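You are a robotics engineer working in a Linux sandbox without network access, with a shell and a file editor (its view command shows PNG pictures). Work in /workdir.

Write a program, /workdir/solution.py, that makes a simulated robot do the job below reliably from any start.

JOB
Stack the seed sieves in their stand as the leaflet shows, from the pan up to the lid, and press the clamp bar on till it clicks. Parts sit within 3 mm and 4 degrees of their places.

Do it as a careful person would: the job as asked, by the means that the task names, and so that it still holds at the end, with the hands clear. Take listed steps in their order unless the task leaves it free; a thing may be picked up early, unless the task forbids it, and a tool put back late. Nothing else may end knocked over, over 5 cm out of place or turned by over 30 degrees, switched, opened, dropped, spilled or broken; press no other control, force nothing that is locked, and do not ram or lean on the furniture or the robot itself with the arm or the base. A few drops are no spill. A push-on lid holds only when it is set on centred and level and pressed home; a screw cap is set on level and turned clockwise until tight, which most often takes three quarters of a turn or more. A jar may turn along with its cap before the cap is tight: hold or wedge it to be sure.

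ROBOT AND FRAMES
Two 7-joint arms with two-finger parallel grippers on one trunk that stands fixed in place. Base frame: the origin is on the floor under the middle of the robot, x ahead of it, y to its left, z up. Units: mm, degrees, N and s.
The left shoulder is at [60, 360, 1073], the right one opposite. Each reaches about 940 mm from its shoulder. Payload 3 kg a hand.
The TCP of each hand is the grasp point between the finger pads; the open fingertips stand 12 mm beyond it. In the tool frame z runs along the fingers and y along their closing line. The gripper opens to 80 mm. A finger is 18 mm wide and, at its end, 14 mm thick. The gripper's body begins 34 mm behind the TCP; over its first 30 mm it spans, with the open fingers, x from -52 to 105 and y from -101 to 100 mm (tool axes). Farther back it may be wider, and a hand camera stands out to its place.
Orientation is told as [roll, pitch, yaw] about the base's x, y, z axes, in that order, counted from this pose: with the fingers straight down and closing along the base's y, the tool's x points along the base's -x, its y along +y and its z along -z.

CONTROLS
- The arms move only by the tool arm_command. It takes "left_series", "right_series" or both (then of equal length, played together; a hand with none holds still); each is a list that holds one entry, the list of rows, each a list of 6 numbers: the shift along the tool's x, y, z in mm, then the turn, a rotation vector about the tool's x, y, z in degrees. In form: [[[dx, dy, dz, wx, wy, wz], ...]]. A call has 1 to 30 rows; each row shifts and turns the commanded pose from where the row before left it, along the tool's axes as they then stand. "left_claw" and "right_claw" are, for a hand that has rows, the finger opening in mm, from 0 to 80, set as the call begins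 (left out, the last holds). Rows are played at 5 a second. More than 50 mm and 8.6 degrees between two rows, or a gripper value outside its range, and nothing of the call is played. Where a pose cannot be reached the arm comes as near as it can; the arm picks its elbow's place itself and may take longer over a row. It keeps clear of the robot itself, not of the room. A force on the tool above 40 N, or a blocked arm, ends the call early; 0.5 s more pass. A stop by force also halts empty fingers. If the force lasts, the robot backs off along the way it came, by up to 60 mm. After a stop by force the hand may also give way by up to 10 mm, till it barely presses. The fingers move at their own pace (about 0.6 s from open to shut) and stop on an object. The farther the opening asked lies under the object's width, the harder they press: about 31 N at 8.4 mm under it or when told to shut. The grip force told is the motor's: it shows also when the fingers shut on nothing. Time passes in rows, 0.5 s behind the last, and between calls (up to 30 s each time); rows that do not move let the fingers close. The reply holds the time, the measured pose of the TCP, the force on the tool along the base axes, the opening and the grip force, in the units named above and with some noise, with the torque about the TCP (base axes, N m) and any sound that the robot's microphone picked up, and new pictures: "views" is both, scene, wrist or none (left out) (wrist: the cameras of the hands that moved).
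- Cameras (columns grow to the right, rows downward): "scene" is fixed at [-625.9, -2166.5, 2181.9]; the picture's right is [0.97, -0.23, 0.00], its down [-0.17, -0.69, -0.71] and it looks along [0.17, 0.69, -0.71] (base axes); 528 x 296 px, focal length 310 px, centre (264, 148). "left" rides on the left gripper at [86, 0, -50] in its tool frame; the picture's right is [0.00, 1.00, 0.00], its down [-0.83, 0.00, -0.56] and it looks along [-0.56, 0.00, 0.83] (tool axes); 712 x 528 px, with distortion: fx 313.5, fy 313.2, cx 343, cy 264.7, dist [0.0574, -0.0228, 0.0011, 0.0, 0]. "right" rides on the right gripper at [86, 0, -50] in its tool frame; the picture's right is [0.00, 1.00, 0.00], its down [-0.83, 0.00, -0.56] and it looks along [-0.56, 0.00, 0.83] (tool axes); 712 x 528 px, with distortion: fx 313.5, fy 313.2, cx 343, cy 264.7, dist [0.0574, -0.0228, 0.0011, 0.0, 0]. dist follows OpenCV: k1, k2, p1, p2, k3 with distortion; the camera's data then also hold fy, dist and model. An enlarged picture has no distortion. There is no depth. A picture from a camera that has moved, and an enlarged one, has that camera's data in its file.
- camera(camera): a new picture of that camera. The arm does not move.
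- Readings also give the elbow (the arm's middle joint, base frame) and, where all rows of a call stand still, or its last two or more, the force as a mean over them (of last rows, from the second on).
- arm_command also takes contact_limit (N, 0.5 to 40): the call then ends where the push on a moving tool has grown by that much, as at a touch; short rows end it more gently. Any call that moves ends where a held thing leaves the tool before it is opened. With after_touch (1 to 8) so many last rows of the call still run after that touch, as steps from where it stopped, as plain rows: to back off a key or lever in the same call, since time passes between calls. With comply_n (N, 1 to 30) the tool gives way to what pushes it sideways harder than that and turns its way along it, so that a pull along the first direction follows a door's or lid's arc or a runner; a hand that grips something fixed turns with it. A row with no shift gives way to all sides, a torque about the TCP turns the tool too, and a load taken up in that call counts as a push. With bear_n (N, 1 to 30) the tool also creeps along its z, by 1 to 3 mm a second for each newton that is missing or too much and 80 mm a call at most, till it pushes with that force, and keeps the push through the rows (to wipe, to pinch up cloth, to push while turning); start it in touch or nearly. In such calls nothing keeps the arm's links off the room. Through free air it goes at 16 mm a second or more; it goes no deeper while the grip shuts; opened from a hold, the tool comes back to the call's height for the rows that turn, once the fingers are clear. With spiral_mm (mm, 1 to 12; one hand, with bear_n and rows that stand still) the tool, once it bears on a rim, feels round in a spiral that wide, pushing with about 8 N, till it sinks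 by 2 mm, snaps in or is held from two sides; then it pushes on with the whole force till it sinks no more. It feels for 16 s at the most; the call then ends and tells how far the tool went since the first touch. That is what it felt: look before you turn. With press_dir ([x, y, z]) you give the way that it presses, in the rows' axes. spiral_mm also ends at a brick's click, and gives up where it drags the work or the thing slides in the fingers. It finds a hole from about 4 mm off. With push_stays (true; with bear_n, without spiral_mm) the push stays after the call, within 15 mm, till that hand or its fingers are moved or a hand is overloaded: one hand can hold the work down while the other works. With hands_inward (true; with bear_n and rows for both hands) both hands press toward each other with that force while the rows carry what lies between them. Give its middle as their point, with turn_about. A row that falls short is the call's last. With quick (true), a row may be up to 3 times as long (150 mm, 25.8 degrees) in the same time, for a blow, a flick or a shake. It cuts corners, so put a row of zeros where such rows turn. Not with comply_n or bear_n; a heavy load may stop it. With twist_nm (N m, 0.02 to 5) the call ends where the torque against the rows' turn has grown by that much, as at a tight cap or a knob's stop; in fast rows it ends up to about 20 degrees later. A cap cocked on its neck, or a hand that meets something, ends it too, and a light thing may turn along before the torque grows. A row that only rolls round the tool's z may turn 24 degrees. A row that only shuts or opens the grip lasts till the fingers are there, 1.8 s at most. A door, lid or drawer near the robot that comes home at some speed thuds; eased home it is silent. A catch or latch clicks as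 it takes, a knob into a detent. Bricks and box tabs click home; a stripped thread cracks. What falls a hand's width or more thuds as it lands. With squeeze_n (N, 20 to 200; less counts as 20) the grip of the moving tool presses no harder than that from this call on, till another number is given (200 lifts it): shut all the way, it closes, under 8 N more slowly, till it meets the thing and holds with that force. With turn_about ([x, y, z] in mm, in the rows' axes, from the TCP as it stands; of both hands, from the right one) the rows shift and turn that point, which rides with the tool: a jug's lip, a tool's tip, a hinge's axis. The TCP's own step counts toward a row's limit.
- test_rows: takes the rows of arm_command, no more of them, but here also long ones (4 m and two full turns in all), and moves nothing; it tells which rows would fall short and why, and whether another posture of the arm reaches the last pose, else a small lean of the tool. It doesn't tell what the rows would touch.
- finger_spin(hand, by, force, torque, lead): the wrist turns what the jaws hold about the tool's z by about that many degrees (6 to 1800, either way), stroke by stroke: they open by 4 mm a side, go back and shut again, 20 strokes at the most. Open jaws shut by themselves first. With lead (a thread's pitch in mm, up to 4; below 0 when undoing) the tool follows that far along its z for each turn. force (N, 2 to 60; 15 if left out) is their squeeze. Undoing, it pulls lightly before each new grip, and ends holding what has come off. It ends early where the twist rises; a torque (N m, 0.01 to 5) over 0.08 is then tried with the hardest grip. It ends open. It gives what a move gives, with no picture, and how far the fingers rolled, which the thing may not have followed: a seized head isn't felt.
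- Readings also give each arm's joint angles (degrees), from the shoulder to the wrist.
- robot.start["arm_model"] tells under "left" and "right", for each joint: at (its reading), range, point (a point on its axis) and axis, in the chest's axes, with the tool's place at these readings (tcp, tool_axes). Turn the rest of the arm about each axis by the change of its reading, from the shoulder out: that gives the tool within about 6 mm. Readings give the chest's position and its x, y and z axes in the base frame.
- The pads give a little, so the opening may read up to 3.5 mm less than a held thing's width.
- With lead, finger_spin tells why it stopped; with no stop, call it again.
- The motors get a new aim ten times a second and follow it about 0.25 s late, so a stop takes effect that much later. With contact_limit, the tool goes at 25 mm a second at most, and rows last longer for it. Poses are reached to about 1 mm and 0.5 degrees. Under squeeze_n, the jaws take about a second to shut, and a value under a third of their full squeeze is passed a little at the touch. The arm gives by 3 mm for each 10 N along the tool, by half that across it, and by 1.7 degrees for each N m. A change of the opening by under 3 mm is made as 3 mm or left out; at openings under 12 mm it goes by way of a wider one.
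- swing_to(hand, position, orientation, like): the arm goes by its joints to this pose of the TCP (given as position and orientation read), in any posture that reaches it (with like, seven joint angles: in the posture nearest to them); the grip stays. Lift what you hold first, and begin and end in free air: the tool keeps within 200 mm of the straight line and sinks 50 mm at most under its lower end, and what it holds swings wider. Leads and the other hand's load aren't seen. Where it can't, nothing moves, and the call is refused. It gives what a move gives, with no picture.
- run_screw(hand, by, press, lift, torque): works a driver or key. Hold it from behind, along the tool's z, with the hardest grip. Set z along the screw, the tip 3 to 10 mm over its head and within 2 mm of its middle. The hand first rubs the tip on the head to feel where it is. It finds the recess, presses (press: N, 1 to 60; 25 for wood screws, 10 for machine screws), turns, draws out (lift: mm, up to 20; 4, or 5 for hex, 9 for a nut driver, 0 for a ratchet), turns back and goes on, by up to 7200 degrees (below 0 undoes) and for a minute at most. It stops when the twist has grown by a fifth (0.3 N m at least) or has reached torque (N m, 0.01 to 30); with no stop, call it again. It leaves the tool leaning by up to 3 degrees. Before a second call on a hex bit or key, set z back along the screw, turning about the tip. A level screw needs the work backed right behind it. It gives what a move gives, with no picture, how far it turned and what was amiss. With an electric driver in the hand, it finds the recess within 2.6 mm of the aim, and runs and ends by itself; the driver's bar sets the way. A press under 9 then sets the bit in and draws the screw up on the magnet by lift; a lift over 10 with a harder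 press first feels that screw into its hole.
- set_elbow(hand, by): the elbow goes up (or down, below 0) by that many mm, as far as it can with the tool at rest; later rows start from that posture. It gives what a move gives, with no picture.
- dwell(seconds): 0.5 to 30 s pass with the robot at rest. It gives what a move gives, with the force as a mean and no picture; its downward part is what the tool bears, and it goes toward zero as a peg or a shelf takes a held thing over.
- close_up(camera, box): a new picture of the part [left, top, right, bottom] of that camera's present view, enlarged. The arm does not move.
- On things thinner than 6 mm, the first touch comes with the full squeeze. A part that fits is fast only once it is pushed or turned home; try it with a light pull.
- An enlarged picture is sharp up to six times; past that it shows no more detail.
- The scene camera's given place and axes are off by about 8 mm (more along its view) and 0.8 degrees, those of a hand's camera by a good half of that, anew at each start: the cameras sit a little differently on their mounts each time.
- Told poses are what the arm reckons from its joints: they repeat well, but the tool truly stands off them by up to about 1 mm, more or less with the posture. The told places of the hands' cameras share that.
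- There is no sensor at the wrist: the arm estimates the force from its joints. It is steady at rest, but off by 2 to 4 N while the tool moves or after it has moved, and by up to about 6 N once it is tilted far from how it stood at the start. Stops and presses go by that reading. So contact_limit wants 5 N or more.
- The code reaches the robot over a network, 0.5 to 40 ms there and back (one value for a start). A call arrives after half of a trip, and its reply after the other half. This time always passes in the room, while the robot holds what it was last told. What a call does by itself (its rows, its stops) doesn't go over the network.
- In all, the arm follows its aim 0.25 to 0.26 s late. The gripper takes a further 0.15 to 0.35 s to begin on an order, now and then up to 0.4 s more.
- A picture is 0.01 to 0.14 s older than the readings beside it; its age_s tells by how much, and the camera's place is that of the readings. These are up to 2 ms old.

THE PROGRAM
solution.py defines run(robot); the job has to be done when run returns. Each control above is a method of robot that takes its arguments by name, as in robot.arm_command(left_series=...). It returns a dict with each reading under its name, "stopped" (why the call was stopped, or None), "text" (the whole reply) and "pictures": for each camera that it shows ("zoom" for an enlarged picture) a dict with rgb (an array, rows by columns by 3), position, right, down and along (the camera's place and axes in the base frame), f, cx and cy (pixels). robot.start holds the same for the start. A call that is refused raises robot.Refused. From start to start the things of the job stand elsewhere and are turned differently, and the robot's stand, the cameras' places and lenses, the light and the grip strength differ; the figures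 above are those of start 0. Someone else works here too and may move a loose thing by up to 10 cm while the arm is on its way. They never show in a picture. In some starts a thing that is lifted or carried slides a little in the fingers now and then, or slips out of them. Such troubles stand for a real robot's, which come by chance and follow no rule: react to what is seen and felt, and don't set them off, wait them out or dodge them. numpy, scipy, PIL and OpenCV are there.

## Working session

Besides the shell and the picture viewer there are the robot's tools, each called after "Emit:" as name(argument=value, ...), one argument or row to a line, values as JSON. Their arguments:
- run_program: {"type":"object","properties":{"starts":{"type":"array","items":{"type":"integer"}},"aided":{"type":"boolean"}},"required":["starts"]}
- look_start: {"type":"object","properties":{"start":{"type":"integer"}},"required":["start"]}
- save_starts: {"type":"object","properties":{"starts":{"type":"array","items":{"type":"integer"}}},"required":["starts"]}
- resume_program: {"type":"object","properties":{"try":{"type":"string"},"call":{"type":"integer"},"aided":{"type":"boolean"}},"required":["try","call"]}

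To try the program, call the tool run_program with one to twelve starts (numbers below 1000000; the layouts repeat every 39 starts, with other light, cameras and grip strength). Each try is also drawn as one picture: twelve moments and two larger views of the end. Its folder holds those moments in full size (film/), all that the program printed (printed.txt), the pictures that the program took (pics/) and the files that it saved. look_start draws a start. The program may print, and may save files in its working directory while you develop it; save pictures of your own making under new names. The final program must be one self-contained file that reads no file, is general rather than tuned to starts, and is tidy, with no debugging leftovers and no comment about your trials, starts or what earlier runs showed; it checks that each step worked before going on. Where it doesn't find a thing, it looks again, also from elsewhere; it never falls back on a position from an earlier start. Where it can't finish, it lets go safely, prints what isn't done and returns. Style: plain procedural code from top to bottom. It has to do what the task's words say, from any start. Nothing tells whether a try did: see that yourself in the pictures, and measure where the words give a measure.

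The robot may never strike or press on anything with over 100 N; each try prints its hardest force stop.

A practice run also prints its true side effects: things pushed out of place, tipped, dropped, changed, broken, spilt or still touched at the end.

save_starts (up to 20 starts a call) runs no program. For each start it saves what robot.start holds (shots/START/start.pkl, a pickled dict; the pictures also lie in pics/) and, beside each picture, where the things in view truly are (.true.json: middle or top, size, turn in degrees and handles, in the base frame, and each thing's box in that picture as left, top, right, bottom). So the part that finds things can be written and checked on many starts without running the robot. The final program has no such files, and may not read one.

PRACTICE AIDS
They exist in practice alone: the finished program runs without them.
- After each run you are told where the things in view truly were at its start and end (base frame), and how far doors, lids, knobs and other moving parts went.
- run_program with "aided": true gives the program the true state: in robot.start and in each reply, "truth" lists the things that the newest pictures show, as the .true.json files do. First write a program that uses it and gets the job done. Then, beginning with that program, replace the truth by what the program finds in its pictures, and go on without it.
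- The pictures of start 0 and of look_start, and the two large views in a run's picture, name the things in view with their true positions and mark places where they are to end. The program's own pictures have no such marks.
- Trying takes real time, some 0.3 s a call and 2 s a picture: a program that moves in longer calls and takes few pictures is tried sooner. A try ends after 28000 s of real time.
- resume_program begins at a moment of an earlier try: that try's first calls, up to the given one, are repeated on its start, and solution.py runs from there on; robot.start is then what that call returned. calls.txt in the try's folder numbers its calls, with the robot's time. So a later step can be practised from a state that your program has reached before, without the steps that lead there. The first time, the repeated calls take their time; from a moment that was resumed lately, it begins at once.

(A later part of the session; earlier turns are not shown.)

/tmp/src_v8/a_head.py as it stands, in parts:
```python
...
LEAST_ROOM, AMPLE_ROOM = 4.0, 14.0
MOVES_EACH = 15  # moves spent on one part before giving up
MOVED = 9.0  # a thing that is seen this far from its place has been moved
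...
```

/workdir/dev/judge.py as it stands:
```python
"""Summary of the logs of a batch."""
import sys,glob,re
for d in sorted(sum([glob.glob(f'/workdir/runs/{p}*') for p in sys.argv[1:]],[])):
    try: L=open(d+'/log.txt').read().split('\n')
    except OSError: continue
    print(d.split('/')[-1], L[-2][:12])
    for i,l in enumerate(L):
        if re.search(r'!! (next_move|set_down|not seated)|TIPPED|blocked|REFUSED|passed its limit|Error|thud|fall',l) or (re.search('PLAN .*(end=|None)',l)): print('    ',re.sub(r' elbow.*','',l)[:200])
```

Emit:
run_program(
  starts=[323,324,340,350],
)

```text
start 323: the program ran to its end; ended at 1564 s after 500 calls; force stops 0; side effects: none; picture: runs/038_start323/film.png
truly, at the start (base frame, mm): sieve stand middle [489.0, -91.0, 832.0], turned 2.0 degrees; seed pan middle [494.0, 37.0, 753.0], turned 20.0 degrees; blue sieve middle [659.0, -62.0, 753.0], turned 26.0 degrees; green sieve middle [333.0, -152.0, 753.0], turned 178.0 degrees; yellow sieve middle [874.0, -45.0, 753.0], turned -90.0 degrees; orange sieve middle [687.0, -179.0, 753.0], turned 161.0 degrees; red sieve middle [651.0, 34.0, 753.0], turned 97.0 degrees; sieve lid middle [380.0, 93.0, 753.0], turned 58.0 degrees; clamp bar middle [509.0, -194.0, 746.0], turned -165.0 degrees; leaflet middle [481.0, -347.0, 873.0], turned 178.0 degrees
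truly, at the end (base frame, mm): sieve stand middle [489.0, -91.0, 832.0], turned 2.0 degrees; seed pan middle [489.0, -91.0, 767.0], turned 20.0 degrees; blue sieve middle [489.0, -91.0, 788.0], turned -178.0 degrees; green sieve middle [489.0, -91.0, 809.0], turned -178.0 degrees; yellow sieve middle [489.0, -92.0, 830.0], turned -178.0 degrees; orange sieve middle [489.0, -92.0, 851.0], turned -178.0 degrees; red sieve middle [489.0, -92.0, 872.0], turned -178.0 degrees; sieve lid middle [489.0, -91.0, 893.0], turned 58.0 degrees; clamp bar middle [489.0, -91.0, 913.0], turned -178.0 degrees
pan: it is not where it was
lid: dropped on purpose
bar: dropped on purpose
The sieves are stacked and the bar has clicked home.

start 324: the program ran to its end; ended at 884 s after 381 calls; force stops 0; side effects: none; picture: runs/038_start324/film.png
truly, at the start (base frame, mm): sieve stand middle [557.0, -100.0, 832.0], turned -174.0 degrees; seed pan middle [512.0, -255.0, 753.0], turned 114.0 degrees; blue sieve middle [840.0, 49.0, 753.0], turned 162.0 degrees; green sieve middle [316.0, 26.0, 753.0], turned -45.0 degrees; yellow sieve middle [784.0, -74.0, 753.0], turned -145.0 degrees; orange sieve middle [447.0, 44.0, 753.0], turned -7.0 degrees; red sieve middle [579.0, 12.0, 753.0], turned -72.0 degrees; sieve lid middle [262.0, -245.0, 753.0], turned -5.0 degrees; clamp bar middle [404.0, -133.0, 746.0], turned -90.0 degrees; leaflet middle [580.0, -439.0, 873.0], turned -178.0 degrees
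truly, at the end (base frame, mm): sieve stand middle [557.0, -100.0, 832.0], turned -174.0 degrees; seed pan middle [557.0, -99.0, 767.0], turned 113.0 degrees; blue sieve middle [557.0, -99.0, 788.0], turned -174.0 degrees; green sieve middle [557.0, -99.0, 809.0], turned -174.0 degrees; yellow sieve middle [557.0, -99.0, 830.0], turned -174.0 degrees; orange sieve middle [557.0, -99.0, 851.0], turned -174.0 degrees; red sieve middle [557.0, -99.0, 872.0], turned -174.0 degrees; sieve lid middle [558.0, -99.0, 893.0], turned 13.0 degrees; clamp bar middle [557.0, -100.0, 913.0], turned -175.0 degrees
blue: dropped on purpose
orange: dropped on purpose
lid: dropped on purpose
bar: dropped on purpose
The sieves are stacked and the bar has clicked home.

start 340: the program ran to its end; ended at 884 s after 380 calls; force stops 0; side effects: none; picture: runs/038_start340/film.png
truly, at the start (base frame, mm): sieve stand middle [532.0, -33.0, 832.0], turned 167.0 degrees; seed pan middle [395.0, 85.0, 753.0], turned 177.0 degrees; blue sieve middle [809.0, 80.0, 753.0], turned 64.0 degrees; green sieve middle [566.0, 101.0, 753.0], turned 29.0 degrees; yellow sieve middle [735.0, -128.0, 753.0], turned -157.0 degrees; orange sieve middle [693.0, -35.0, 753.0], turned 179.0 degrees; red sieve middle [665.0, 100.0, 753.0], turned -174.0 degrees; sieve lid middle [338.0, -76.0, 753.0], turned 174.0 degrees; clamp bar middle [476.0, -160.0, 746.0], turned 5.0 degrees; leaflet middle [569.0, -326.0, 873.0], turned 180.0 degrees
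truly, at the end (base frame, mm): sieve stand middle [532.0, -33.0, 832.0], turned 167.0 degrees; seed pan middle [532.0, -33.0, 767.0], turned 166.0 degrees; blue sieve middle [532.0, -33.0, 788.0], turned -14.0 degrees; green sieve middle [532.0, -33.0, 809.0], turned -14.0 degrees; yellow sieve middle [532.0, -32.0, 830.0], turned -14.0 degrees; orange sieve middle [533.0, -32.0, 851.0], turned -14.0 degrees; red sieve middle [532.0, -32.0, 872.0], turned -14.0 degrees; sieve lid middle [531.0, -32.0, 893.0], turned 174.0 degrees; clamp bar middle [532.0, -33.0, 913.0], turned -13.0 degrees
pan: it slipped out of the fingers
green: dropped on purpose
orange: it slipped out of the fingers
bar: dropped on purpose
The sieves are stacked and the bar has clicked home.

start 350: the program ran to its end; ended at 871 s after 364 calls; force stops 0; side effects: none; picture: runs/038_start350/film.png
truly, at the start (base frame, mm): sieve stand middle [749.0, -90.0, 832.0], turned -100.0 degrees; seed pan middle [625.0, -253.0, 753.0], turned 97.0 degrees; blue sieve middle [676.0, 88.0, 753.0], turned -133.0 degrees; green sieve middle [636.0, -353.0, 753.0], turned 136.0 degrees; yellow sieve middle [749.0, 226.0, 753.0], turned 51.0 degrees; orange sieve middle [871.0, -32.0, 753.0], turned -70.0 degrees; red sieve middle [588.0, -78.0, 753.0], turned 3.0 degrees; sieve lid middle [896.0, -234.0, 753.0], turned -101.0 degrees; clamp bar middle [762.0, -312.0, 746.0], turned -57.0 degrees
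truly, at the end (base frame, mm): sieve stand middle [750.0, -90.0, 832.0], turned -100.0 degrees; seed pan middle [750.0, -89.0, 767.0], turned 101.0 degrees; blue sieve middle [750.0, -88.0, 788.0], turned -100.0 degrees; green sieve middle [750.0, -87.0, 809.0], turned -100.0 degrees; yellow sieve middle [750.0, -88.0, 830.0], turned -100.0 degrees; orange sieve middle [751.0, -88.0, 851.0], turned -101.0 degrees; red sieve middle [751.0, -88.0, 872.0], turned -101.0 degrees; sieve lid middle [752.0, -89.0, 893.0], turned -99.0 degrees; clamp bar middle [750.0, -90.0, 913.0], turned -100.0 degrees
blue: it is not where it was
lid: dropped on purpose
bar: dropped on purpose
The sieves are stacked and the bar has clicked home.
```

```bash
cd /workdir && grep -E "SEATED|aim|DROP|survey|stand \{" runs/038_start350/log.txt | cut -c1-130; grep -n -A14 "aim" runs/038_start350/log.txt | sed -n 16,48p | grep "#" | sed -E 's/ elbow.*//; s/stopped in row/STOP/; s/\((right|left) hand.*//' | cut -c1-150; python3 dev/judge.py 038_start323 | cut -c1-170
```

```text
  24.5 survey 27.01 {left=[-2.4 -3.2 0.1 0.3 -0.2 -0.2] right=[1.3 0.1 -5.8 -0.0 0.2 0.2]}
  24.5     stand {centre=[749.2 -89.7 740.0] yaw=79.96} 
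 155.6    aim [748.7 -88.9 754.0]  consensus 
 161.5 SEATED pan {centre=[749.2 -88.2 752.4] yaw=None}
 210.5 survey 14.88 {left=[-2.7 -3.7 -0.9 0.3 -0.2 -0.1] right=[0.5 1.2 -7.8 0.1 0.3 0.3]}
 210.5     stand {centre=[749.1 -90.3 740.0] yaw=79.68} 
 311.6    aim [749.1 -89.9 775.0]  consensus 
 317.7 SEATED blue {centre=[749.6 -89.4 773.4] yaw=None label=170.00}
 362.3    aim [749.7 -89.8 796.0]  consensus 
 368.4 SEATED green {centre=[750.3 -89.5 795.4] yaw=None label=170.00}
 467.5    aim [749.7 -89.3 817.0]  consensus 
 473.9 SEATED yellow {centre=[750.6 -89.8 817.0] yaw=None label=171.00}
 507.5    aim [749.8 -89.8 838.0]  consensus 
 514.1 SEATED orange {centre=[750.1 -90.2 837.9] yaw=None label=170.00}
 549.8    aim [750.2 -89.4 859.0]  consensus 
 558.1 SEATED red {centre=[750.7 -90.5 858.5] yaw=None label=170.00}
 642.0 !! next_move DROP lid from 63.83
 697.8 survey 30.08 {left=[-2.8 -3.3 -1.7 0.3 -0.2 -0.1] right=[0.3 1.0 -8.0 0.1 0.3 0.3]}
 697.8     stand {centre=[749.8 -90.3 740.0] yaw=79.91} 
 737.5    aim [750.3 -89.6 880.0]  consensus 
 743.9 SEATED lid {centre=[751.6 -88.7 880.5] yaw=None}
 771.5 !! next_move DROP bar from 45.10
 825.7 survey 28.08 {left=[-2.7 -3.3 -1.7 0.3 -0.2 -0.1] right=[0.3 1.0 -7.9 0.1 0.3 0.3]}
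 825.7     stand {centre=[750.1 -90.5 740.0] yaw=79.57} 
 852.2    aim [750.3 -89.1 907.0]  consensus 
239- 311.6       #112 r 1 {contact_limit=9.00} -> [750.5 -88.9 809.3] [-0.2 0.2 43.9] F [1.5 2.1 2.6] w 57.20  
240- 312.7       #113 r 10 {contact_limit=6.00} -> [750.7 -89.4 799.6] [0.0 0.4 43.6] F [0.8 -0.8 2.9] w 57.20 STOP 10 
242- 315.4       #114 r 1 {right_claw=72.00} -> [750.1 -89.7 799.7] [0.0 0.4 43.6] F [1.6 -0.4 2.3] w 72.40  
243- 316.5       #115 r 3  -> [749.9 -89.5 864.1] [0.1 0.5 43.6] F [1.4 1.6 0.1] w 72.40  
244- 317.7       #116 picture right
250- 317.7       #117 r 8  -> [750.3 -89.8 1041.1] [0.0 0.4 43.6] F [-0.4 0.4 0.8] w 72.40  
251- 326.2       #118 swing r -> [636.9 -353.0 1039.8] [0.0 0.0 172.9] J (-3 7 4 115 -1 58 -172) w 72.40  
252- 330.4       #119 r 4  -> [636.1 -351.7 985.1] [0.0 0.1 172.8] F [0.2 0.2 1.9] w 72.40  
294- 362.3       #132 r 1 {contact_limit=9.00} -> [750.2 -89.9 829.4] [-0.1 0.1 -64.4] F [1.2 -0.2 1.4] w 57.20  
295- 363.4       #133 r 10 {contact_limit=6.00} -> [750.6 -89.4 819.6] [-0.1 0.1 -64.5] F [1.1 2.3 2.3] w 57.20 STOP 10 
297- 366.1       #134 r 1 {right_claw=72.00} -> [750.6 -89.5 819.7] [-0.1 0.1 -64.5] F [0.7 1.8 1.6] w 72.40  
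298- 367.2       #135 r 3  -> [749.6 -89.8 885.4] [-0.1 0.1 -64.5] F [1.2 0.5 -1.2] w 72.40  
299- 368.4       #136 picture right
305- 368.4       #137 r 7  -> [749.5 -91.2 1039.7] [0.5 0.5 -64.5] F [3.0 0.9 -0.1] w 72.40  
306- 380.9       #138 swing r -> [539.6 -350.1 1299.9] [0.1 -0.1 90.1] J (3 -12 -2 98 0 94 -89) w 72.40  
307- 385.7       #139 swing l -> [748.9 225.5 1039.9] [-0.2 -0.2 168.0] J (10 29 1 82 -1 69 -181) w 72.00  
038_start323 1563.9 END
       66.0 TIPPED pan [498.3 36.0 747.1] up [2.2 3.0 9.3] merit 0.10 raised 0.00 1 
       66.0 !! next_move it is not where it was
      528.2 !! next_move DROP lid from 29.54
      529.6 !! next_move dropped on purpose
      602.9 PLAN bar {hand=left yaw=290.48 pitch=0.00 point=[412.0 -206.6 755.5] end=[439.0 -199.1 755.5] opening=0.00} 56.35
      650.1 PLAN bar {hand=left yaw=285.57 pitch=0.00 point=[413.8 -211.2 755.5] end=[431.1 -206.4 755.5] opening=0.00} 61.43
      722.0 PLAN bar {hand=left yaw=290.45 pitch=0.00 point=[420.4 -204.5 755.5] end=[437.7 -199.7 755.5] opening=0.00} 64.61
      766.9 PLAN bar {hand=right yaw=290.54 pitch=0.00 point=[419.7 -202.5 755.5] end=[437.0 -197.6 755.5] opening=0.00} 65.63
      817.5 PLAN bar {hand=left yaw=290.55 pitch=0.00 point=[420.8 -204.0 755.5] end=[438.1 -199.2 755.5] opening=0.00} 66.43
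      866.5 PLAN bar {hand=right yaw=290.56 pitch=0.00 point=[419.7 -202.8 755.5] end=[437.0 -197.9 755.5] opening=0.00} 64.06
      915.5 PLAN bar {hand=left yaw=290.51 pitch=0.00 point=[420.6 -204.1 755.5] end=[438.0 -199.3 755.5] opening=0.00} 68.34
      996.8 PLAN bar {hand=left yaw=255.09 pitch=0.00 point=[548.5 -218.2 755.5] end=[543.8 -200.8 755.5] opening=0.00} 50.02
     1042.8 PLAN bar {hand=left yaw=255.21 pitch=0.00 point=[548.1 -216.7 755.5] end=[543.3 -199.4 755.5] opening=0.00} 51.90
     1103.2 PLAN bar {hand=right yaw=294.87 pitch=0.00 point=[426.7 -191.1 755.5] end=[444.1 -186.5 755.5] opening=0.00} 63.73
     1149.6 PLAN bar {hand=right yaw=294.94 pitch=0.00 point=[426.9 -190.9 755.5] end=[444.3 -186.2 755.5] opening=0.00} 66.83
     1210.1 PLAN bar {hand=left yaw=249.49 pitch=0.00 point=[542.3 -209.5 755.5] end=[537.8 -192.1 755.5] opening=0.00} 40.89
     1253.0 PLAN bar {hand=right yaw=299.61 pitch=0.00 point=[435.9 -189.0 755.5] end=[453.3 -184.5 755.5] opening=0.00} 67.26
     1303.0 PLAN bar {hand=right yaw=299.56 pitch=0.00 point=[436.2 -189.5 755.5] end=[453.7 -185.0 755.5] opening=0.00} 60.40
     1386.5 !! not seated bar None
     1439.3 !! not seated bar None
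     1468.8 !! next_move DROP bar from 43.09
     1469.9 !! next_move dropped on purpose
     1540.6 !! not seated bar {centre=[488.5 -91.0 908.4] yaw=1.97}
```

```bash
cd /workdir && sed -i 's/^MOVES_EACH = 15/MOVES_EACH = 18/' src/a_head.py && dev/build.sh && rm -rf /tmp/src_v9 && cp -r src /tmp/src_v9
```

```text
1471 solution.py
```

Emit:
run_program(
  starts=[390,391,393,395,396,400,404,410,411,415,421,424],
)

```text
start 390: the program ran to its end; ended at 518 s after 241 calls; force stops 0; side effects: none; picture: runs/039_start390/film.png
truly, at the start (base frame, mm): sieve stand middle [797.0, -87.0, 832.0], turned -12.0 degrees; seed pan middle [725.0, -237.0, 753.0], turned -8.0 degrees; blue sieve middle [614.0, 112.0, 753.0], turned -47.0 degrees; green sieve middle [727.0, 34.0, 753.0], turned -103.0 degrees; yellow sieve middle [642.0, 202.0, 753.0], turned -9.0 degrees; orange sieve middle [633.0, 7.0, 753.0], turned 81.0 degrees; red sieve middle [630.0, -142.0, 753.0], turned 138.0 degrees; sieve lid middle [678.0, -348.0, 753.0], turned 83.0 degrees; clamp bar middle [844.0, -258.0, 746.0], turned 99.0 degrees
truly, at the end (base frame, mm): sieve stand middle [797.0, -87.0, 832.0], turned -12.0 degrees; seed pan middle [797.0, -87.0, 767.0], turned -13.0 degrees; blue sieve middle [798.0, -87.0, 788.0], turned -12.0 degrees; green sieve middle [797.0, -86.0, 809.0], turned -12.0 degrees; yellow sieve middle [797.0, -86.0, 830.0], turned -13.0 degrees; orange sieve middle [797.0, -86.0, 851.0], turned -13.0 degrees; red sieve middle [797.0, -87.0, 872.0], turned -13.0 degrees; sieve lid middle [797.0, -87.0, 893.0], turned 82.0 degrees; clamp bar middle [797.0, -87.0, 913.0], turned 168.0 degrees
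The sieves are stacked and the bar has clicked home.

start 391: the program ran to its end; ended at 756 s after 319 calls; force stops 0; side effects: none; picture: runs/039_start391/film.png
truly, at the start (base frame, mm): sieve stand middle [525.0, -7.0, 832.0], turned -180.0 degrees; seed pan middle [495.0, 125.0, 753.0], turned -140.0 degrees; blue sieve middle [675.0, 87.0, 753.0], turned 180.0 degrees; green sieve middle [593.0, 145.0, 753.0], turned -106.0 degrees; yellow sieve middle [859.0, 17.0, 753.0], turned 10.0 degrees; orange sieve middle [756.0, -93.0, 753.0], turned -114.0 degrees; red sieve middle [773.0, 128.0, 753.0], turned 122.0 degrees; sieve lid middle [693.0, 5.0, 753.0], turned -160.0 degrees; clamp bar middle [388.0, 13.0, 746.0], turned -100.0 degrees; leaflet middle [596.0, -312.0, 873.0], turned 172.0 degrees
truly, at the end (base frame, mm): sieve stand middle [525.0, -7.0, 832.0], turned -180.0 degrees; seed pan middle [526.0, -7.0, 767.0], turned -143.0 degrees; blue sieve middle [526.0, -7.0, 788.0], turned 180.0 degrees; green sieve middle [526.0, -7.0, 809.0], turned -180.0 degrees; yellow sieve middle [526.0, -7.0, 830.0], turned -179.0 degrees; orange sieve middle [525.0, -7.0, 851.0], turned -180.0 degrees; red sieve middle [525.0, -7.0, 872.0], turned -180.0 degrees; sieve lid middle [526.0, -7.0, 893.0], turned -180.0 degrees; clamp bar middle [525.0, -7.0, 913.0], turned -180.0 degrees
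blue: it is not where it was
The sieves are stacked and the bar has clicked home.

start 393: the program ran to its end; ended at 886 s after 374 calls; force stops 0; side effects: none; picture: runs/039_start393/film.png
truly, at the start (base frame, mm): sieve stand middle [306.0, -7.0, 832.0], turned -87.0 degrees; seed pan middle [562.0, -119.0, 753.0], turned -1.0 degrees; blue sieve middle [704.0, 137.0, 753.0], turned 90.0 degrees; green sieve middle [347.0, 137.0, 753.0], turned -60.0 degrees; yellow sieve middle [857.0, 55.0, 753.0], turned 75.0 degrees; orange sieve middle [668.0, -82.0, 753.0], turned 84.0 degrees; red sieve middle [452.0, -7.0, 753.0], turned 129.0 degrees; sieve lid middle [584.0, 102.0, 753.0], turned 104.0 degrees; clamp bar middle [423.0, -148.0, 746.0], turned 19.0 degrees; leaflet middle [526.0, -322.0, 873.0], turned 175.0 degrees
truly, at the end (base frame, mm): sieve stand middle [306.0, -7.0, 832.0], turned -87.0 degrees; seed pan middle [306.0, -7.0, 767.0], turned -1.0 degrees; blue sieve middle [306.0, -7.0, 788.0], turned -87.0 degrees; green sieve middle [307.0, -8.0, 809.0], turned -88.0 degrees; yellow sieve middle [306.0, -8.0, 830.0], turned -87.0 degrees; orange sieve middle [307.0, -8.0, 851.0], turned -87.0 degrees; red sieve middle [306.0, -8.0, 872.0], turned -87.0 degrees; sieve lid middle [306.0, -7.0, 893.0], turned 103.0 degrees; clamp bar middle [306.0, -7.0, 913.0], turned 93.0 degrees
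blue: the hand has no room to seat it
blue: the hand has no room to seat it
blue: the hand has no room to seat it
green: it slipped out of the fingers
The sieves are stacked and the bar has clicked home.

start 395: the program ran to its end; ended at 849 s after 352 calls; force stops 0; side effects: none; picture: runs/039_start395/film.png
truly, at the start (base frame, mm): sieve stand middle [505.0, 19.0, 832.0], turned 175.0 degrees; seed pan middle [344.0, -53.0, 753.0], turned 23.0 degrees; blue sieve middle [782.0, 108.0, 753.0], turned -69.0 degrees; green sieve middle [491.0, -135.0, 753.0], turned -147.0 degrees; yellow sieve middle [880.0, -89.0, 753.0], turned -97.0 degrees; orange sieve middle [584.0, 130.0, 753.0], turned -70.0 degrees; red sieve middle [668.0, 28.0, 753.0], turned -150.0 degrees; sieve lid middle [330.0, -145.0, 753.0], turned 104.0 degrees; clamp bar middle [651.0, -141.0, 746.0], turned 16.0 degrees; leaflet middle [632.0, -311.0, 873.0], turned -174.0 degrees
truly, at the end (base frame, mm): sieve stand middle [505.0, 19.0, 832.0], turned 175.0 degrees; seed pan middle [505.0, 19.0, 767.0], turned 16.0 degrees; blue sieve middle [505.0, 20.0, 788.0], turned -4.0 degrees; green sieve middle [506.0, 21.0, 809.0], turned -5.0 degrees; yellow sieve middle [506.0, 21.0, 830.0], turned -5.0 degrees; orange sieve middle [506.0, 20.0, 851.0], turned -4.0 degrees; red sieve middle [506.0, 21.0, 872.0], turned -4.0 degrees; sieve lid middle [505.0, 20.0, 893.0], turned 108.0 degrees; clamp bar middle [505.0, 19.0, 913.0], turned -5.0 degrees
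blue: it slipped out of the fingers
bar: it slipped out of the fingers
The sieves are stacked and the bar has clicked home.

start 396: the program ran to its end; ended at 633 s after 287 calls; force stops 0; side effects: none; picture: runs/039_start396/film.png
truly, at the start (base frame, mm): sieve stand middle [607.0, 44.0, 832.0], turned -6.0 degrees; seed pan middle [651.0, 171.0, 753.0], turned -15.0 degrees; blue sieve middle [417.0, 108.0, 753.0], turned -115.0 degrees; green sieve middle [310.0, 2.0, 753.0], turned -72.0 degrees; yellow sieve middle [845.0, -142.0, 753.0], turned 82.0 degrees; orange sieve middle [475.0, -49.0, 753.0], turned 173.0 degrees; red sieve middle [744.0, -32.0, 753.0], turned -165.0 degrees; sieve lid middle [775.0, 97.0, 753.0], turned 95.0 degrees; clamp bar middle [331.0, -132.0, 746.0], turned 51.0 degrees; leaflet middle [566.0, -334.0, 873.0], turned -173.0 degrees
truly, at the end (base frame, mm): sieve stand middle [607.0, 44.0, 832.0], turned -6.0 degrees; seed pan middle [608.0, 44.0, 767.0], turned -14.0 degrees; blue sieve middle [607.0, 44.0, 788.0], turned -6.0 degrees; green sieve middle [608.0, 44.0, 809.0], turned -6.0 degrees; yellow sieve middle [607.0, 45.0, 830.0], turned -6.0 degrees; orange sieve middle [607.0, 44.0, 851.0], turned -6.0 degrees; red sieve middle [608.0, 44.0, 872.0], turned -6.0 degrees; sieve lid middle [608.0, 44.0, 893.0], turned 76.0 degrees; clamp bar middle [607.0, 44.0, 913.0], turned -6.0 degrees
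bar: it does not click
The sieves are stacked and the bar has clicked home.

start 400: the program ran to its end; ended at 1385 s after 457 calls; force stops 0; side effects: none; picture: runs/039_start400/film.png
truly, at the start (base frame, mm): sieve stand middle [621.0, 11.0, 832.0], turned -175.0 degrees; seed pan middle [699.0, -99.0, 753.0], turned 7.0 degrees; blue sieve middle [830.0, -23.0, 753.0], turned -57.0 degrees; green sieve middle [480.0, 39.0, 753.0], turned -66.0 degrees; yellow sieve middle [810.0, -126.0, 753.0], turned -3.0 degrees; orange sieve middle [886.0, 82.0, 753.0], turned -109.0 degrees; red sieve middle [766.0, 89.0, 753.0], turned -140.0 degrees; sieve lid middle [415.0, 141.0, 753.0], turned -25.0 degrees; clamp bar middle [455.0, -78.0, 746.0], turned 174.0 degrees; leaflet middle [615.0, -313.0, 873.0], turned -179.0 degrees
truly, at the end (base frame, mm): sieve stand middle [621.0, 11.0, 832.0], turned -175.0 degrees; seed pan middle [621.0, 11.0, 767.0], turned 9.0 degrees; blue sieve middle [621.0, 11.0, 788.0], turned -175.0 degrees; green sieve middle [622.0, 11.0, 809.0], turned -176.0 degrees; yellow sieve middle [621.0, 10.0, 830.0], turned -175.0 degrees; orange sieve middle [926.0, 57.0, 753.0], turned -25.0 degrees; red sieve middle [766.0, 89.0, 753.0], turned -140.0 degrees; sieve lid middle [415.0, 141.0, 753.0], turned -25.0 degrees; clamp bar middle [455.0, -78.0, 746.0], turned 174.0 degrees
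orange: the fingers did not close on it
orange: no hand can get at it
orange: no hand can get at it
orange: no hand can get at it
orange: no hand can get at it
orange: no hand can get at it
orange: no hand can get at it
orange: no hand can get at it
orange: no hand can get at it
orange: no hand can get at it
orange: no hand can get at it
orange: no hand can get at it
orange: no hand can get at it
orange: no hand can get at it
orange: no hand can get at it
orange: no hand can get at it
orange: no hand can get at it
orange: no hand can get at it
Not in place: orange, red, lid, bar

start 404: the program ran to its end; ended at 577 s after 248 calls; force stops 0; side effects: none; picture: runs/039_start404/film.png
truly, at the start (base frame, mm): sieve stand middle [537.0, -11.0, 832.0], turned -177.0 degrees; seed pan middle [509.0, 112.0, 753.0], turned 77.0 degrees; blue sieve middle [718.0, 3.0, 753.0], turned 58.0 degrees; green sieve middle [496.0, -137.0, 753.0], turned -96.0 degrees; yellow sieve middle [827.0, -47.0, 753.0], turned -103.0 degrees; orange sieve middle [398.0, -148.0, 753.0], turned -14.0 degrees; red sieve middle [718.0, 157.0, 753.0], turned 27.0 degrees; sieve lid middle [588.0, -133.0, 753.0], turned 17.0 degrees; clamp bar middle [339.0, -21.0, 746.0], turned -44.0 degrees; leaflet middle [504.0, -336.0, 873.0], turned 179.0 degrees
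truly, at the end (base frame, mm): sieve stand middle [537.0, -11.0, 832.0], turned -177.0 degrees; seed pan middle [537.0, -11.0, 767.0], turned 77.0 degrees; blue sieve middle [538.0, -12.0, 788.0], turned -177.0 degrees; green sieve middle [538.0, -11.0, 809.0], turned -177.0 degrees; yellow sieve middle [538.0, -12.0, 830.0], turned -177.0 degrees; orange sieve middle [538.0, -12.0, 851.0], turned -177.0 degrees; red sieve middle [538.0, -12.0, 872.0], turned -177.0 degrees; sieve lid middle [539.0, -12.0, 893.0], turned 18.0 degrees; clamp bar middle [537.0, -11.0, 913.0], turned 3.0 degrees
yellow: something is in the hand's way
The sieves are stacked and the bar has clicked home.

start 410: the program ran to its end; ended at 514 s after 234 calls; force stops 0; side effects: none; picture: runs/039_start410/film.png
truly, at the start (base frame, mm): sieve stand middle [526.0, -60.0, 832.0], turned 179.0 degrees; seed pan middle [538.0, -193.0, 753.0], turned -72.0 degrees; blue sieve middle [721.0, -103.0, 753.0], turned 105.0 degrees; green sieve middle [556.0, 52.0, 753.0], turned -73.0 degrees; yellow sieve middle [815.0, -6.0, 753.0], turned 68.0 degrees; orange sieve middle [671.0, 87.0, 753.0], turned 110.0 degrees; red sieve middle [710.0, -4.0, 753.0], turned -87.0 degrees; sieve lid middle [359.0, -165.0, 753.0], turned -42.0 degrees; clamp bar middle [401.0, 43.0, 746.0], turned 172.0 degrees; leaflet middle [572.0, -390.0, 873.0], turned 178.0 degrees
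truly, at the end (base frame, mm): sieve stand middle [527.0, -60.0, 832.0], turned 179.0 degrees; seed pan middle [527.0, -60.0, 767.0], turned -69.0 degrees; blue sieve middle [527.0, -60.0, 788.0], turned 180.0 degrees; green sieve middle [526.0, -60.0, 809.0], turned 179.0 degrees; yellow sieve middle [526.0, -60.0, 830.0], turned 179.0 degrees; orange sieve middle [526.0, -60.0, 851.0], turned 180.0 degrees; red sieve middle [526.0, -60.0, 872.0], turned 180.0 degrees; sieve lid middle [525.0, -60.0, 893.0], turned -42.0 degrees; clamp bar middle [527.0, -60.0, 913.0], turned 179.0 degrees
The sieves are stacked and the bar has clicked home.

start 411: the program ran to its end; ended at 942 s after 378 calls; force stops 0; side effects: none; picture: runs/039_start411/film.png
truly, at the start (base frame, mm): sieve stand middle [576.0, -19.0, 832.0], turned -133.0 degrees; seed pan middle [382.0, 105.0, 753.0], turned -171.0 degrees; blue sieve middle [758.0, -107.0, 753.0], turned -166.0 degrees; green sieve middle [372.0, -41.0, 753.0], turned 13.0 degrees; yellow sieve middle [819.0, 81.0, 753.0], turned -126.0 degrees; orange sieve middle [646.0, 132.0, 753.0], turned 62.0 degrees; red sieve middle [876.0, -42.0, 753.0], turned -123.0 degrees; sieve lid middle [496.0, 151.0, 753.0], turned 43.0 degrees; clamp bar middle [455.0, -4.0, 746.0], turned -87.0 degrees; leaflet middle [537.0, -338.0, 873.0], turned 170.0 degrees
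truly, at the end (base frame, mm): sieve stand middle [576.0, -19.0, 832.0], turned -133.0 degrees; seed pan middle [575.0, -19.0, 767.0], turned -172.0 degrees; blue sieve middle [575.0, -20.0, 788.0], turned -133.0 degrees; green sieve middle [575.0, -19.0, 809.0], turned -132.0 degrees; yellow sieve middle [576.0, -20.0, 830.0], turned -133.0 degrees; orange sieve middle [576.0, -19.0, 851.0], turned -132.0 degrees; red sieve middle [576.0, -19.0, 872.0], turned -132.0 degrees; sieve lid middle [576.0, -20.0, 893.0], turned 43.0 degrees; clamp bar middle [576.0, -19.0, 913.0], turned -133.0 degrees
blue: it is not where it was
blue: it slipped out of the fingers
red: something is in the arm's way
red: the hand did not get there
The sieves are stacked and the bar has clicked home.

start 415: the program ran to its end; ended at 539 s after 247 calls; force stops 0; side effects: none; picture: runs/039_start415/film.png
truly, at the start (base frame, mm): sieve stand middle [773.0, -94.0, 832.0], turned 173.0 degrees; seed pan middle [668.0, 45.0, 753.0], turned 149.0 degrees; blue sieve middle [465.0, 88.0, 753.0], turned 14.0 degrees; green sieve middle [258.0, 23.0, 753.0], turned -76.0 degrees; yellow sieve middle [771.0, 85.0, 753.0], turned 126.0 degrees; orange sieve middle [557.0, 33.0, 753.0], turned 83.0 degrees; red sieve middle [679.0, 146.0, 753.0], turned -96.0 degrees; sieve lid middle [360.0, 49.0, 753.0], turned 118.0 degrees; clamp bar middle [516.0, -105.0, 746.0], turned -161.0 degrees; leaflet middle [627.0, -281.0, 873.0], turned 177.0 degrees
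truly, at the end (base frame, mm): sieve stand middle [773.0, -94.0, 832.0], turned 173.0 degrees; seed pan middle [774.0, -94.0, 767.0], turned 150.0 degrees; blue sieve middle [774.0, -94.0, 788.0], turned -7.0 degrees; green sieve middle [774.0, -93.0, 809.0], turned -7.0 degrees; yellow sieve middle [773.0, -93.0, 830.0], turned -7.0 degrees; orange sieve middle [773.0, -93.0, 851.0], turned -7.0 degrees; red sieve middle [773.0, -93.0, 872.0], turned -7.0 degrees; sieve lid middle [773.0, -94.0, 893.0], turned 119.0 degrees; clamp bar middle [773.0, -94.0, 913.0], turned 174.0 degrees
The sieves are stacked and the bar has clicked home.

start 421: the program ran to its end; ended at 577 s after 244 calls; force stops 0; side effects: none; picture: runs/039_start421/film.png
truly, at the start (base frame, mm): sieve stand middle [477.0, 1.0, 832.0], turned -161.0 degrees; seed pan middle [412.0, 148.0, 753.0], turned 161.0 degrees; blue sieve middle [687.0, 74.0, 753.0], turned -124.0 degrees; green sieve middle [319.0, -146.0, 753.0], turned 59.0 degrees; yellow sieve middle [872.0, -92.0, 753.0], turned 114.0 degrees; orange sieve middle [510.0, -125.0, 753.0], turned -73.0 degrees; red sieve middle [826.0, 154.0, 753.0], turned -168.0 degrees; sieve lid middle [704.0, -57.0, 753.0], turned -83.0 degrees; clamp bar middle [294.0, 103.0, 746.0], turned -110.0 degrees; leaflet middle [610.0, -294.0, 873.0], turned -177.0 degrees
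truly, at the end (base frame, mm): sieve stand middle [477.0, 1.0, 832.0], turned -161.0 degrees; seed pan middle [477.0, 1.0, 767.0], turned 163.0 degrees; blue sieve middle [477.0, 1.0, 788.0], turned -161.0 degrees; green sieve middle [477.0, 1.0, 809.0], turned -161.0 degrees; yellow sieve middle [476.0, 1.0, 830.0], turned -159.0 degrees; orange sieve middle [476.0, 1.0, 851.0], turned -161.0 degrees; red sieve middle [477.0, 1.0, 872.0], turned -160.0 degrees; sieve lid middle [477.0, 1.0, 893.0], turned -83.0 degrees; clamp bar middle [477.0, 1.0, 913.0], turned -161.0 degrees
The sieves are stacked and the bar has clicked home.

start 424: the program ran to its end; ended at 613 s after 254 calls; force stops 0; side effects: none; picture: runs/039_start424/film.png
truly, at the start (base frame, mm): sieve stand middle [572.0, -69.0, 832.0], turned -93.0 degrees; seed pan middle [378.0, 12.0, 753.0], turned -32.0 degrees; blue sieve middle [698.0, -101.0, 753.0], turned -75.0 degrees; green sieve middle [460.0, 115.0, 753.0], turned 24.0 degrees; yellow sieve middle [898.0, -63.0, 753.0], turned -64.0 degrees; orange sieve middle [719.0, 10.0, 753.0], turned -177.0 degrees; red sieve middle [701.0, 103.0, 753.0], turned -70.0 degrees; sieve lid middle [585.0, 124.0, 753.0], turned -33.0 degrees; clamp bar middle [401.0, -137.0, 746.0], turned -170.0 degrees; leaflet middle [612.0, -322.0, 873.0], turned 178.0 degrees
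truly, at the end (base frame, mm): sieve stand middle [572.0, -69.0, 832.0], turned -93.0 degrees; seed pan middle [572.0, -69.0, 767.0], turned -31.0 degrees; blue sieve middle [572.0, -68.0, 788.0], turned -93.0 degrees; green sieve middle [572.0, -69.0, 809.0], turned -92.0 degrees; yellow sieve middle [572.0, -70.0, 830.0], turned -92.0 degrees; orange sieve middle [573.0, -70.0, 851.0], turned -93.0 degrees; red sieve middle [573.0, -70.0, 872.0], turned -93.0 degrees; sieve lid middle [572.0, -70.0, 893.0], turned -33.0 degrees; clamp bar middle [572.0, -69.0, 913.0], turned 87.0 degrees
The sieves are stacked and the bar has clicked home.
```

```bash
cd /workdir && cl() { grep -v -E "   fit|   label" | sed -E 's/ elbow.*//; s/stopped in row/STOP/; s/\((right|left) hand\): //; s/the force on the tool changed by.*/touch/' | cut -c1-${1:-190}; }; echo 400; grep -m1 -B20 "fingers did not close" runs/039_start400/log.txt | cl; grep -m2 -E "^ *[0-9.]+     orange" runs/039_start400/log.txt; echo 393;  grep -m1 -B22 "no room" runs/039_start393/log.txt | cl; grep -E "PLAN blue|front" runs/039_start393/log.txt | cl
```

```text
400
 341.8       #128 swing l -> [875.3 91.6 1039.8] [0.4 50.0 140.1] J (42 50 -38 71 82 37 110) w 72.00  
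 348.7       #129 l 4  -> [875.6 91.3 985.2] [-0.3 50.2 140.0] F [3.2 1.3 -0.5] w 72.00  
 350.0       #130 l 4 {contact_limit=9.00} -> [875.2 92.2 833.6] [-0.2 50.2 140.0] F [3.3 0.8 -2.2] w 72.00  
 356.6       #131 picture left
 356.6 ANY orange [885.5 82.6 740.0] up [-0.0 0.0 10.0] merit 1.15 raised 0.00 1 
 356.6 refine orange {centre=[885.5 82.6 740.0] yaw=None label=162.00} [2.2 1.7 3.3 0.0 0.4 0.4]
 356.6 PLAN orange {merit=17.02 hand=left yaw=140.00 pitch=50.00 point=[874.8 91.6 767.5] put=120.00 spot=[540.0 120.0 740.0] opening=72.00} 4.25
 356.6       #132 l 1 {contact_limit=9.00} -> [874.2 92.6 791.8] [0.2 49.5 140.0] F [2.6 -0.7 -1.0] w 72.00  
 363.2       #133 l 1  -> [875.0 91.1 792.7] [-0.3 50.1 139.6] F [2.4 -0.3 -2.0] w 72.00  
 364.0       #134 l 1 {contact_limit=9.00} -> [874.6 92.0 768.0] [0.3 49.9 140.4] F [3.1 -0.2 -0.9] w 72.00  
 365.5       #135 picture left
 365.5 refine orange {centre=[886.0 82.2 740.0] yaw=None label=162.00} [2.2 1.8 3.6 0.0 0.4 0.4]
 365.5       #136 l 1 {left_claw=0.00} -> [874.6 91.1 767.3] [0.3 49.9 140.4] F [3.1 0.7 -1.7] w 0.00  
 367.4       #137 l 1 {left_claw=72.00} -> [874.6 91.2 767.3] [0.3 49.9 140.4] F [3.1 0.9 -1.6] w 72.00  
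 368.8 !! next_move the fingers did not close on it
  24.4     orange {centre=[887.3 83.4 740.0] yaw=None label=162.00} 
 394.4     orange {centre=[926.4 58.0 740.0] yaw=None label=245.00} 
393
 140.3       #53 picture left
 140.3    held {name=blue centre=[-1.4 0.2 22.8] opening=72.00 label=142.00 seen=True} 
 140.3    aim [305.8 -7.5 775.0]  consensus 
 140.3       #54 l 1 {contact_limit=9.00} -> [304.3 -8.4 808.0] [0.1 0.6 41.5] F [-1.5 -1.0 -1.5] w 57.40  
 141.4       #55 l 1 {contact_limit=9.00} -> [305.4 -8.4 808.0] [-0.2 0.4 41.8] F [-0.9 -1.0 2.7] w 57.40  
 142.2       #56 picture left
 142.2    held {name=blue centre=[-0.6 0.3 22.9] opening=72.00 label=142.00 seen=True} 
 142.2    aim [306.3 -7.6 775.0]  consensus 
 142.2 !! next_move the hand has no room to seat it
  25.0 front 90.00 1.44
  94.0 PLAN blue {merit=6.93 hand=left yaw=584.00 pitch=0.00 point=[705.7 136.7 764.0] put=408.28 opening=72.00} 0.09
 117.2 PLAN blue {merit=7.93 hand=left yaw=225.00 pitch=0.00 point=[705.1 136.9 764.0] put=408.28 opening=72.00} 0.09
 191.9 PLAN blue {merit=6.92 hand=left yaw=230.00 pitch=0.00 point=[705.2 135.9 764.0] put=408.02 opening=72.00} 0.10
 222.5 PLAN blue {merit=7.93 hand=left yaw=231.00 pitch=0.00 point=[704.8 135.7 764.0] put=408.02 opening=72.00} 0.08
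 295.6 PLAN blue {merit=6.94 hand=left yaw=237.00 pitch=0.00 point=[706.3 135.1 764.0] put=407.69 opening=72.00} 0.10
 326.8 PLAN blue {merit=7.94 hand=left yaw=238.00 pitch=0.00 point=[706.2 135.1 764.0] put=407.69 opening=72.00} 0.09
 398.2 PLAN blue {merit=10.68 hand=left yaw=150.00 pitch=0.00 point=[707.4 134.4 764.0] put=311.82 opening=72.00} 0.09
 430.1 PLAN blue {merit=11.79 hand=left yaw=151.00 pitch=0.00 point=[706.0 134.2 764.0] put=311.82 opening=72.00} 0.09
```

```bash
cd /workdir && cl() { grep -v -E "   fit|   label" | sed -E 's/ elbow.*//; s/stopped in row/STOP/; s/\((right|left) hand\): //; s/the force on the tool changed by.*/touch/' | cut -c1-${1:-190}; }; echo 404; grep -m1 -B9 "in the hand" runs/039_start404/log.txt | cl;  echo 411;  grep -m1 -B6 "in the arm" runs/039_start411/log.txt | cl 260; grep -m1 -B9 "did not get there" runs/039_start411/log.txt | cl 260
```

```text
404
 258.4 refine yellow {centre=[826.3 -46.8 740.0] yaw=None label=167.00} [5.3 2.5 0.7 -0.3 0.4 0.1]
 258.4 PLAN yellow {merit=17.08 hand=right yaw=204.00 pitch=15.00 point=[820.8 -49.2 765.5] put=184.00 spot=[750.0 -90.0 740.0] opening=72.00} 3.55
 258.4       #101 r 1 {contact_limit=9.00} -> [821.7 -49.4 789.4] [-0.3 15.0 -156.3] F [1.1 0.9 1.1] w 71.70  
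 264.4       #102 r 1  -> [820.1 -48.8 790.6] [0.3 15.1 -155.7] F [1.1 0.4 0.8] w 71.70  
 265.1       #103 r 1 {contact_limit=9.00} -> [821.3 -48.3 777.0] [0.0 15.0 -156.3] F [0.2 1.1 2.6] w 71.70 STOP 1 touch
 266.8       #104 r 1 {contact_limit=12.00} -> [822.1 -48.6 776.4] [0.5 15.3 -155.9] F [-0.3 0.6 3.5] w 71.70 STOP 1 touch
 268.0 !! next_move something is in the hand's way
411
 539.3       #203 r 1 {right_claw=0.00} -> [863.5 -47.2 767.3] [0.1 35.1 -155.9] F [-0.3 -0.5 -0.1] w 56.60  
 541.3       #204 r 11  -> [864.0 -47.1 1040.7] [0.2 35.0 -155.9] F [-0.4 0.2 -1.8] w 56.60  
 544.0 REFUSED swing_to it found no way there; nothing moved
 544.0       #206 r 13  -> [607.6 -239.4 1039.7] [0.1 34.9 -155.7] F [-1.8 0.6 -1.5] w 56.60  
 548.2       #207 r 5  -> [608.6 -240.8 1038.7] [0.6 27.1 -151.4] F [-0.5 -0.4 -0.5] w 56.60 STOP 3 the arm was blocked (forearm on something outside); the com 
 549.2 !! set_down something is in the arm's way
 655.7       #244 r 9  -> [609.2 -250.0 1039.8] [0.1 -0.2 -115.7] F [-0.2 1.6 -0.3] w 56.60  
 658.2 REFUSED swing_to it found no way there; nothing moved
 658.2       #246 r 30  -> [680.6 -171.0 1039.8] [0.1 23.7 129.4] F [-1.7 0.5 -0.1] w 56.60  
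 664.8       #247 r 14  -> [702.7 -142.6 1040.9] [0.6 31.1 -150.8] F [0.2 0.5 -0.7] w 56.60  
 667.6 REFUSED swing_to it found no way there; nothing moved
 667.6       #249 r 5  -> [703.3 -141.5 1041.1] [1.1 30.8 -149.7] F [-0.4 0.5 0.9] w 56.60  
 668.3       #250 r 5  -> [703.2 -140.2 1039.9] [1.2 30.8 -149.6] F [-0.3 -0.1 0.3] w 56.60  
 669.0       #251 r 5  -> [702.2 -139.4 1039.9] [1.6 30.5 -148.9] F [-0.1 -0.3 0.4] w 56.60  
 669.7       #252 r 5  -> [702.3 -138.5 1039.8] [1.6 30.5 -148.9] F [0.0 -0.1 0.0] w 56.60  
 670.5 !! set_down the hand did not get there
```

```bash
cd /workdir && grep -E "^ *[0-9.]+     yellow" runs/039_start404/log.txt | cut -c1-100; awk '$1>=515 && $1<=790' runs/039_start411/log.txt | grep -E "PLAN|swing|REFUSED|#20[4-9]|#21[0-3]|#24[4-7]|!!" | sed -E 's/ F \[[^]]*\]//; s/stopped in row/STOP/; s/\((right|left) hand\).*; the com[^e]*//' | cut -c1-170 | grep -v -E "\[(420|600|739|740|539|540|419|599|601)\.[0-9] -?(100|99|170|169|79|80|350|349)" | head -32
```

```text
  23.9     yellow {centre=[828.0 -46.2 740.0] yaw=None label=167.00} 
 295.1     yellow {centre=[880.5 -83.7 740.0] yaw=None label=165.00} 
 520.2       #196 swing r -> [860.4 -49.3 1039.9] [-0.1 34.8 -156.0] J (18 46 4 68 -1 32 -183) w 72.60   elbow (327 -265 1236)
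 531.1 PLAN red {merit=17.09 hand=right yaw=204.00 pitch=35.00 point=[863.6 -48.3 767.5] put=224.00 spot=[690.0 -150.0 740.0] opening=72.00} 4.24
 541.3       #204 r 11  -> [864.0 -47.1 1040.7] [0.2 35.0 -155.9] w 56.60   elbow (329 -264 1231)
 544.0 REFUSED swing_to it found no way there; nothing moved
 544.0       #206 r 13  -> [607.6 -239.4 1039.7] [0.1 34.9 -155.7] w 56.60   elbow (137 -453 1376)
 548.2       #207 r 5  -> [608.6 -240.8 1038.7] [0.6 27.1 -151.4] w 56.60 STOP 3 elbow (145 -472 1368)
 549.2 !! set_down something is in the arm's way
 549.2 !! next_move something is in the arm's way
 549.2       #208 swing r -> [860.9 -48.3 1040.3] [-0.1 35.4 -156.1] J (19 45 2 68 0 31 -184) w 56.60   elbow (326 -263 1236)
 553.0       #209 r 4  -> [862.5 -47.3 985.6] [0.2 34.7 -155.9] w 56.60   elbow (336 -259 1215)
 554.4       #210 r 5 {contact_limit=9.00} -> [863.4 -47.1 784.5] [0.0 35.2 -156.0] w 56.60   elbow (366 -248 1090)
 562.9       #211 r 15 {contact_limit=6.00} -> [864.5 -46.7 767.6] [0.0 35.6 -156.0] w 56.60 STOP 15 (right hand): the force on the tool changed by as much as was asked; 
 566.5       #212 r 1 {right_claw=72.00} -> [864.5 -46.8 767.5] [-0.3 35.1 -156.2] w 71.80   elbow (367 -249 1072)
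 567.8       #213 r 3  -> [863.7 -46.6 833.1] [0.3 35.1 -155.4] w 71.80   elbow (363 -253 1130)
 596.5 PLAN red {merit=15.94 hand=right yaw=204.00 pitch=35.00 point=[865.5 -47.1 767.5] put=244.00 spot=[720.0 -120.0 740.0] opening=72.00} 3.83
 620.9       #231 swing r -> [860.8 -49.1 1040.0] [0.1 35.1 -155.8] J (19 45 3 68 0 31 -184) w 79.80   elbow (326 -264 1236)
 632.7 PLAN red {merit=16.94 hand=right yaw=204.00 pitch=35.00 point=[864.4 -47.5 767.5] put=244.00 spot=[720.0 -120.0 740.0] opening=72.00} 3.68
 645.0 REFUSED swing_to it found no way there; nothing moved
 655.7       #244 r 9  -> [609.2 -250.0 1039.8] [0.1 -0.2 -115.7] w 56.60   elbow (152 -281 1376)
 658.2 REFUSED swing_to it found no way there; nothing moved
 658.2       #246 r 30  -> [680.6 -171.0 1039.8] [0.1 23.7 129.4] w 56.60   elbow (191 -244 1348)
 664.8       #247 r 14  -> [702.7 -142.6 1040.9] [0.6 31.1 -150.8] w 56.60   elbow (198 -291 1361)
 667.6 REFUSED swing_to it found no way there; nothing moved
 670.5 !! set_down the hand did not get there
 670.5 !! next_move the hand did not get there
 670.5 REFUSED swing_to it found no way there; nothing moved
 673.3 REFUSED swing_to it found no way there; nothing moved
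 676.3 REFUSED swing_to it found no way there; nothing moved
 719.0 PLAN red {merit=16.28 hand=right yaw=228.00 pitch=50.00 point=[870.6 -51.7 767.5] put=228.00 spot=[750.0 -90.0 740.0] opening=72.00} 3.58
 742.3       #280 swing r -> [870.6 -51.3 1039.8] [0.4 49.9 -131.8] J (41 52 -37 66 81 41 107) w 80.20   elbow (311 -205 1213)
 756.4 PLAN red {merit=17.28 hand=right yaw=228.00 pitch=50.00 point=[870.4 -51.7 767.5] put=228.00 spot=[750.0 -90.0 740.0] opening=72.00} 3.28
 786.0 PLAN red {merit=12.76 hand=right yaw=379.00 pitch=0.00 point=[750.0 -90.0 764.0] put=368.21 opening=72.00} 0.09
```

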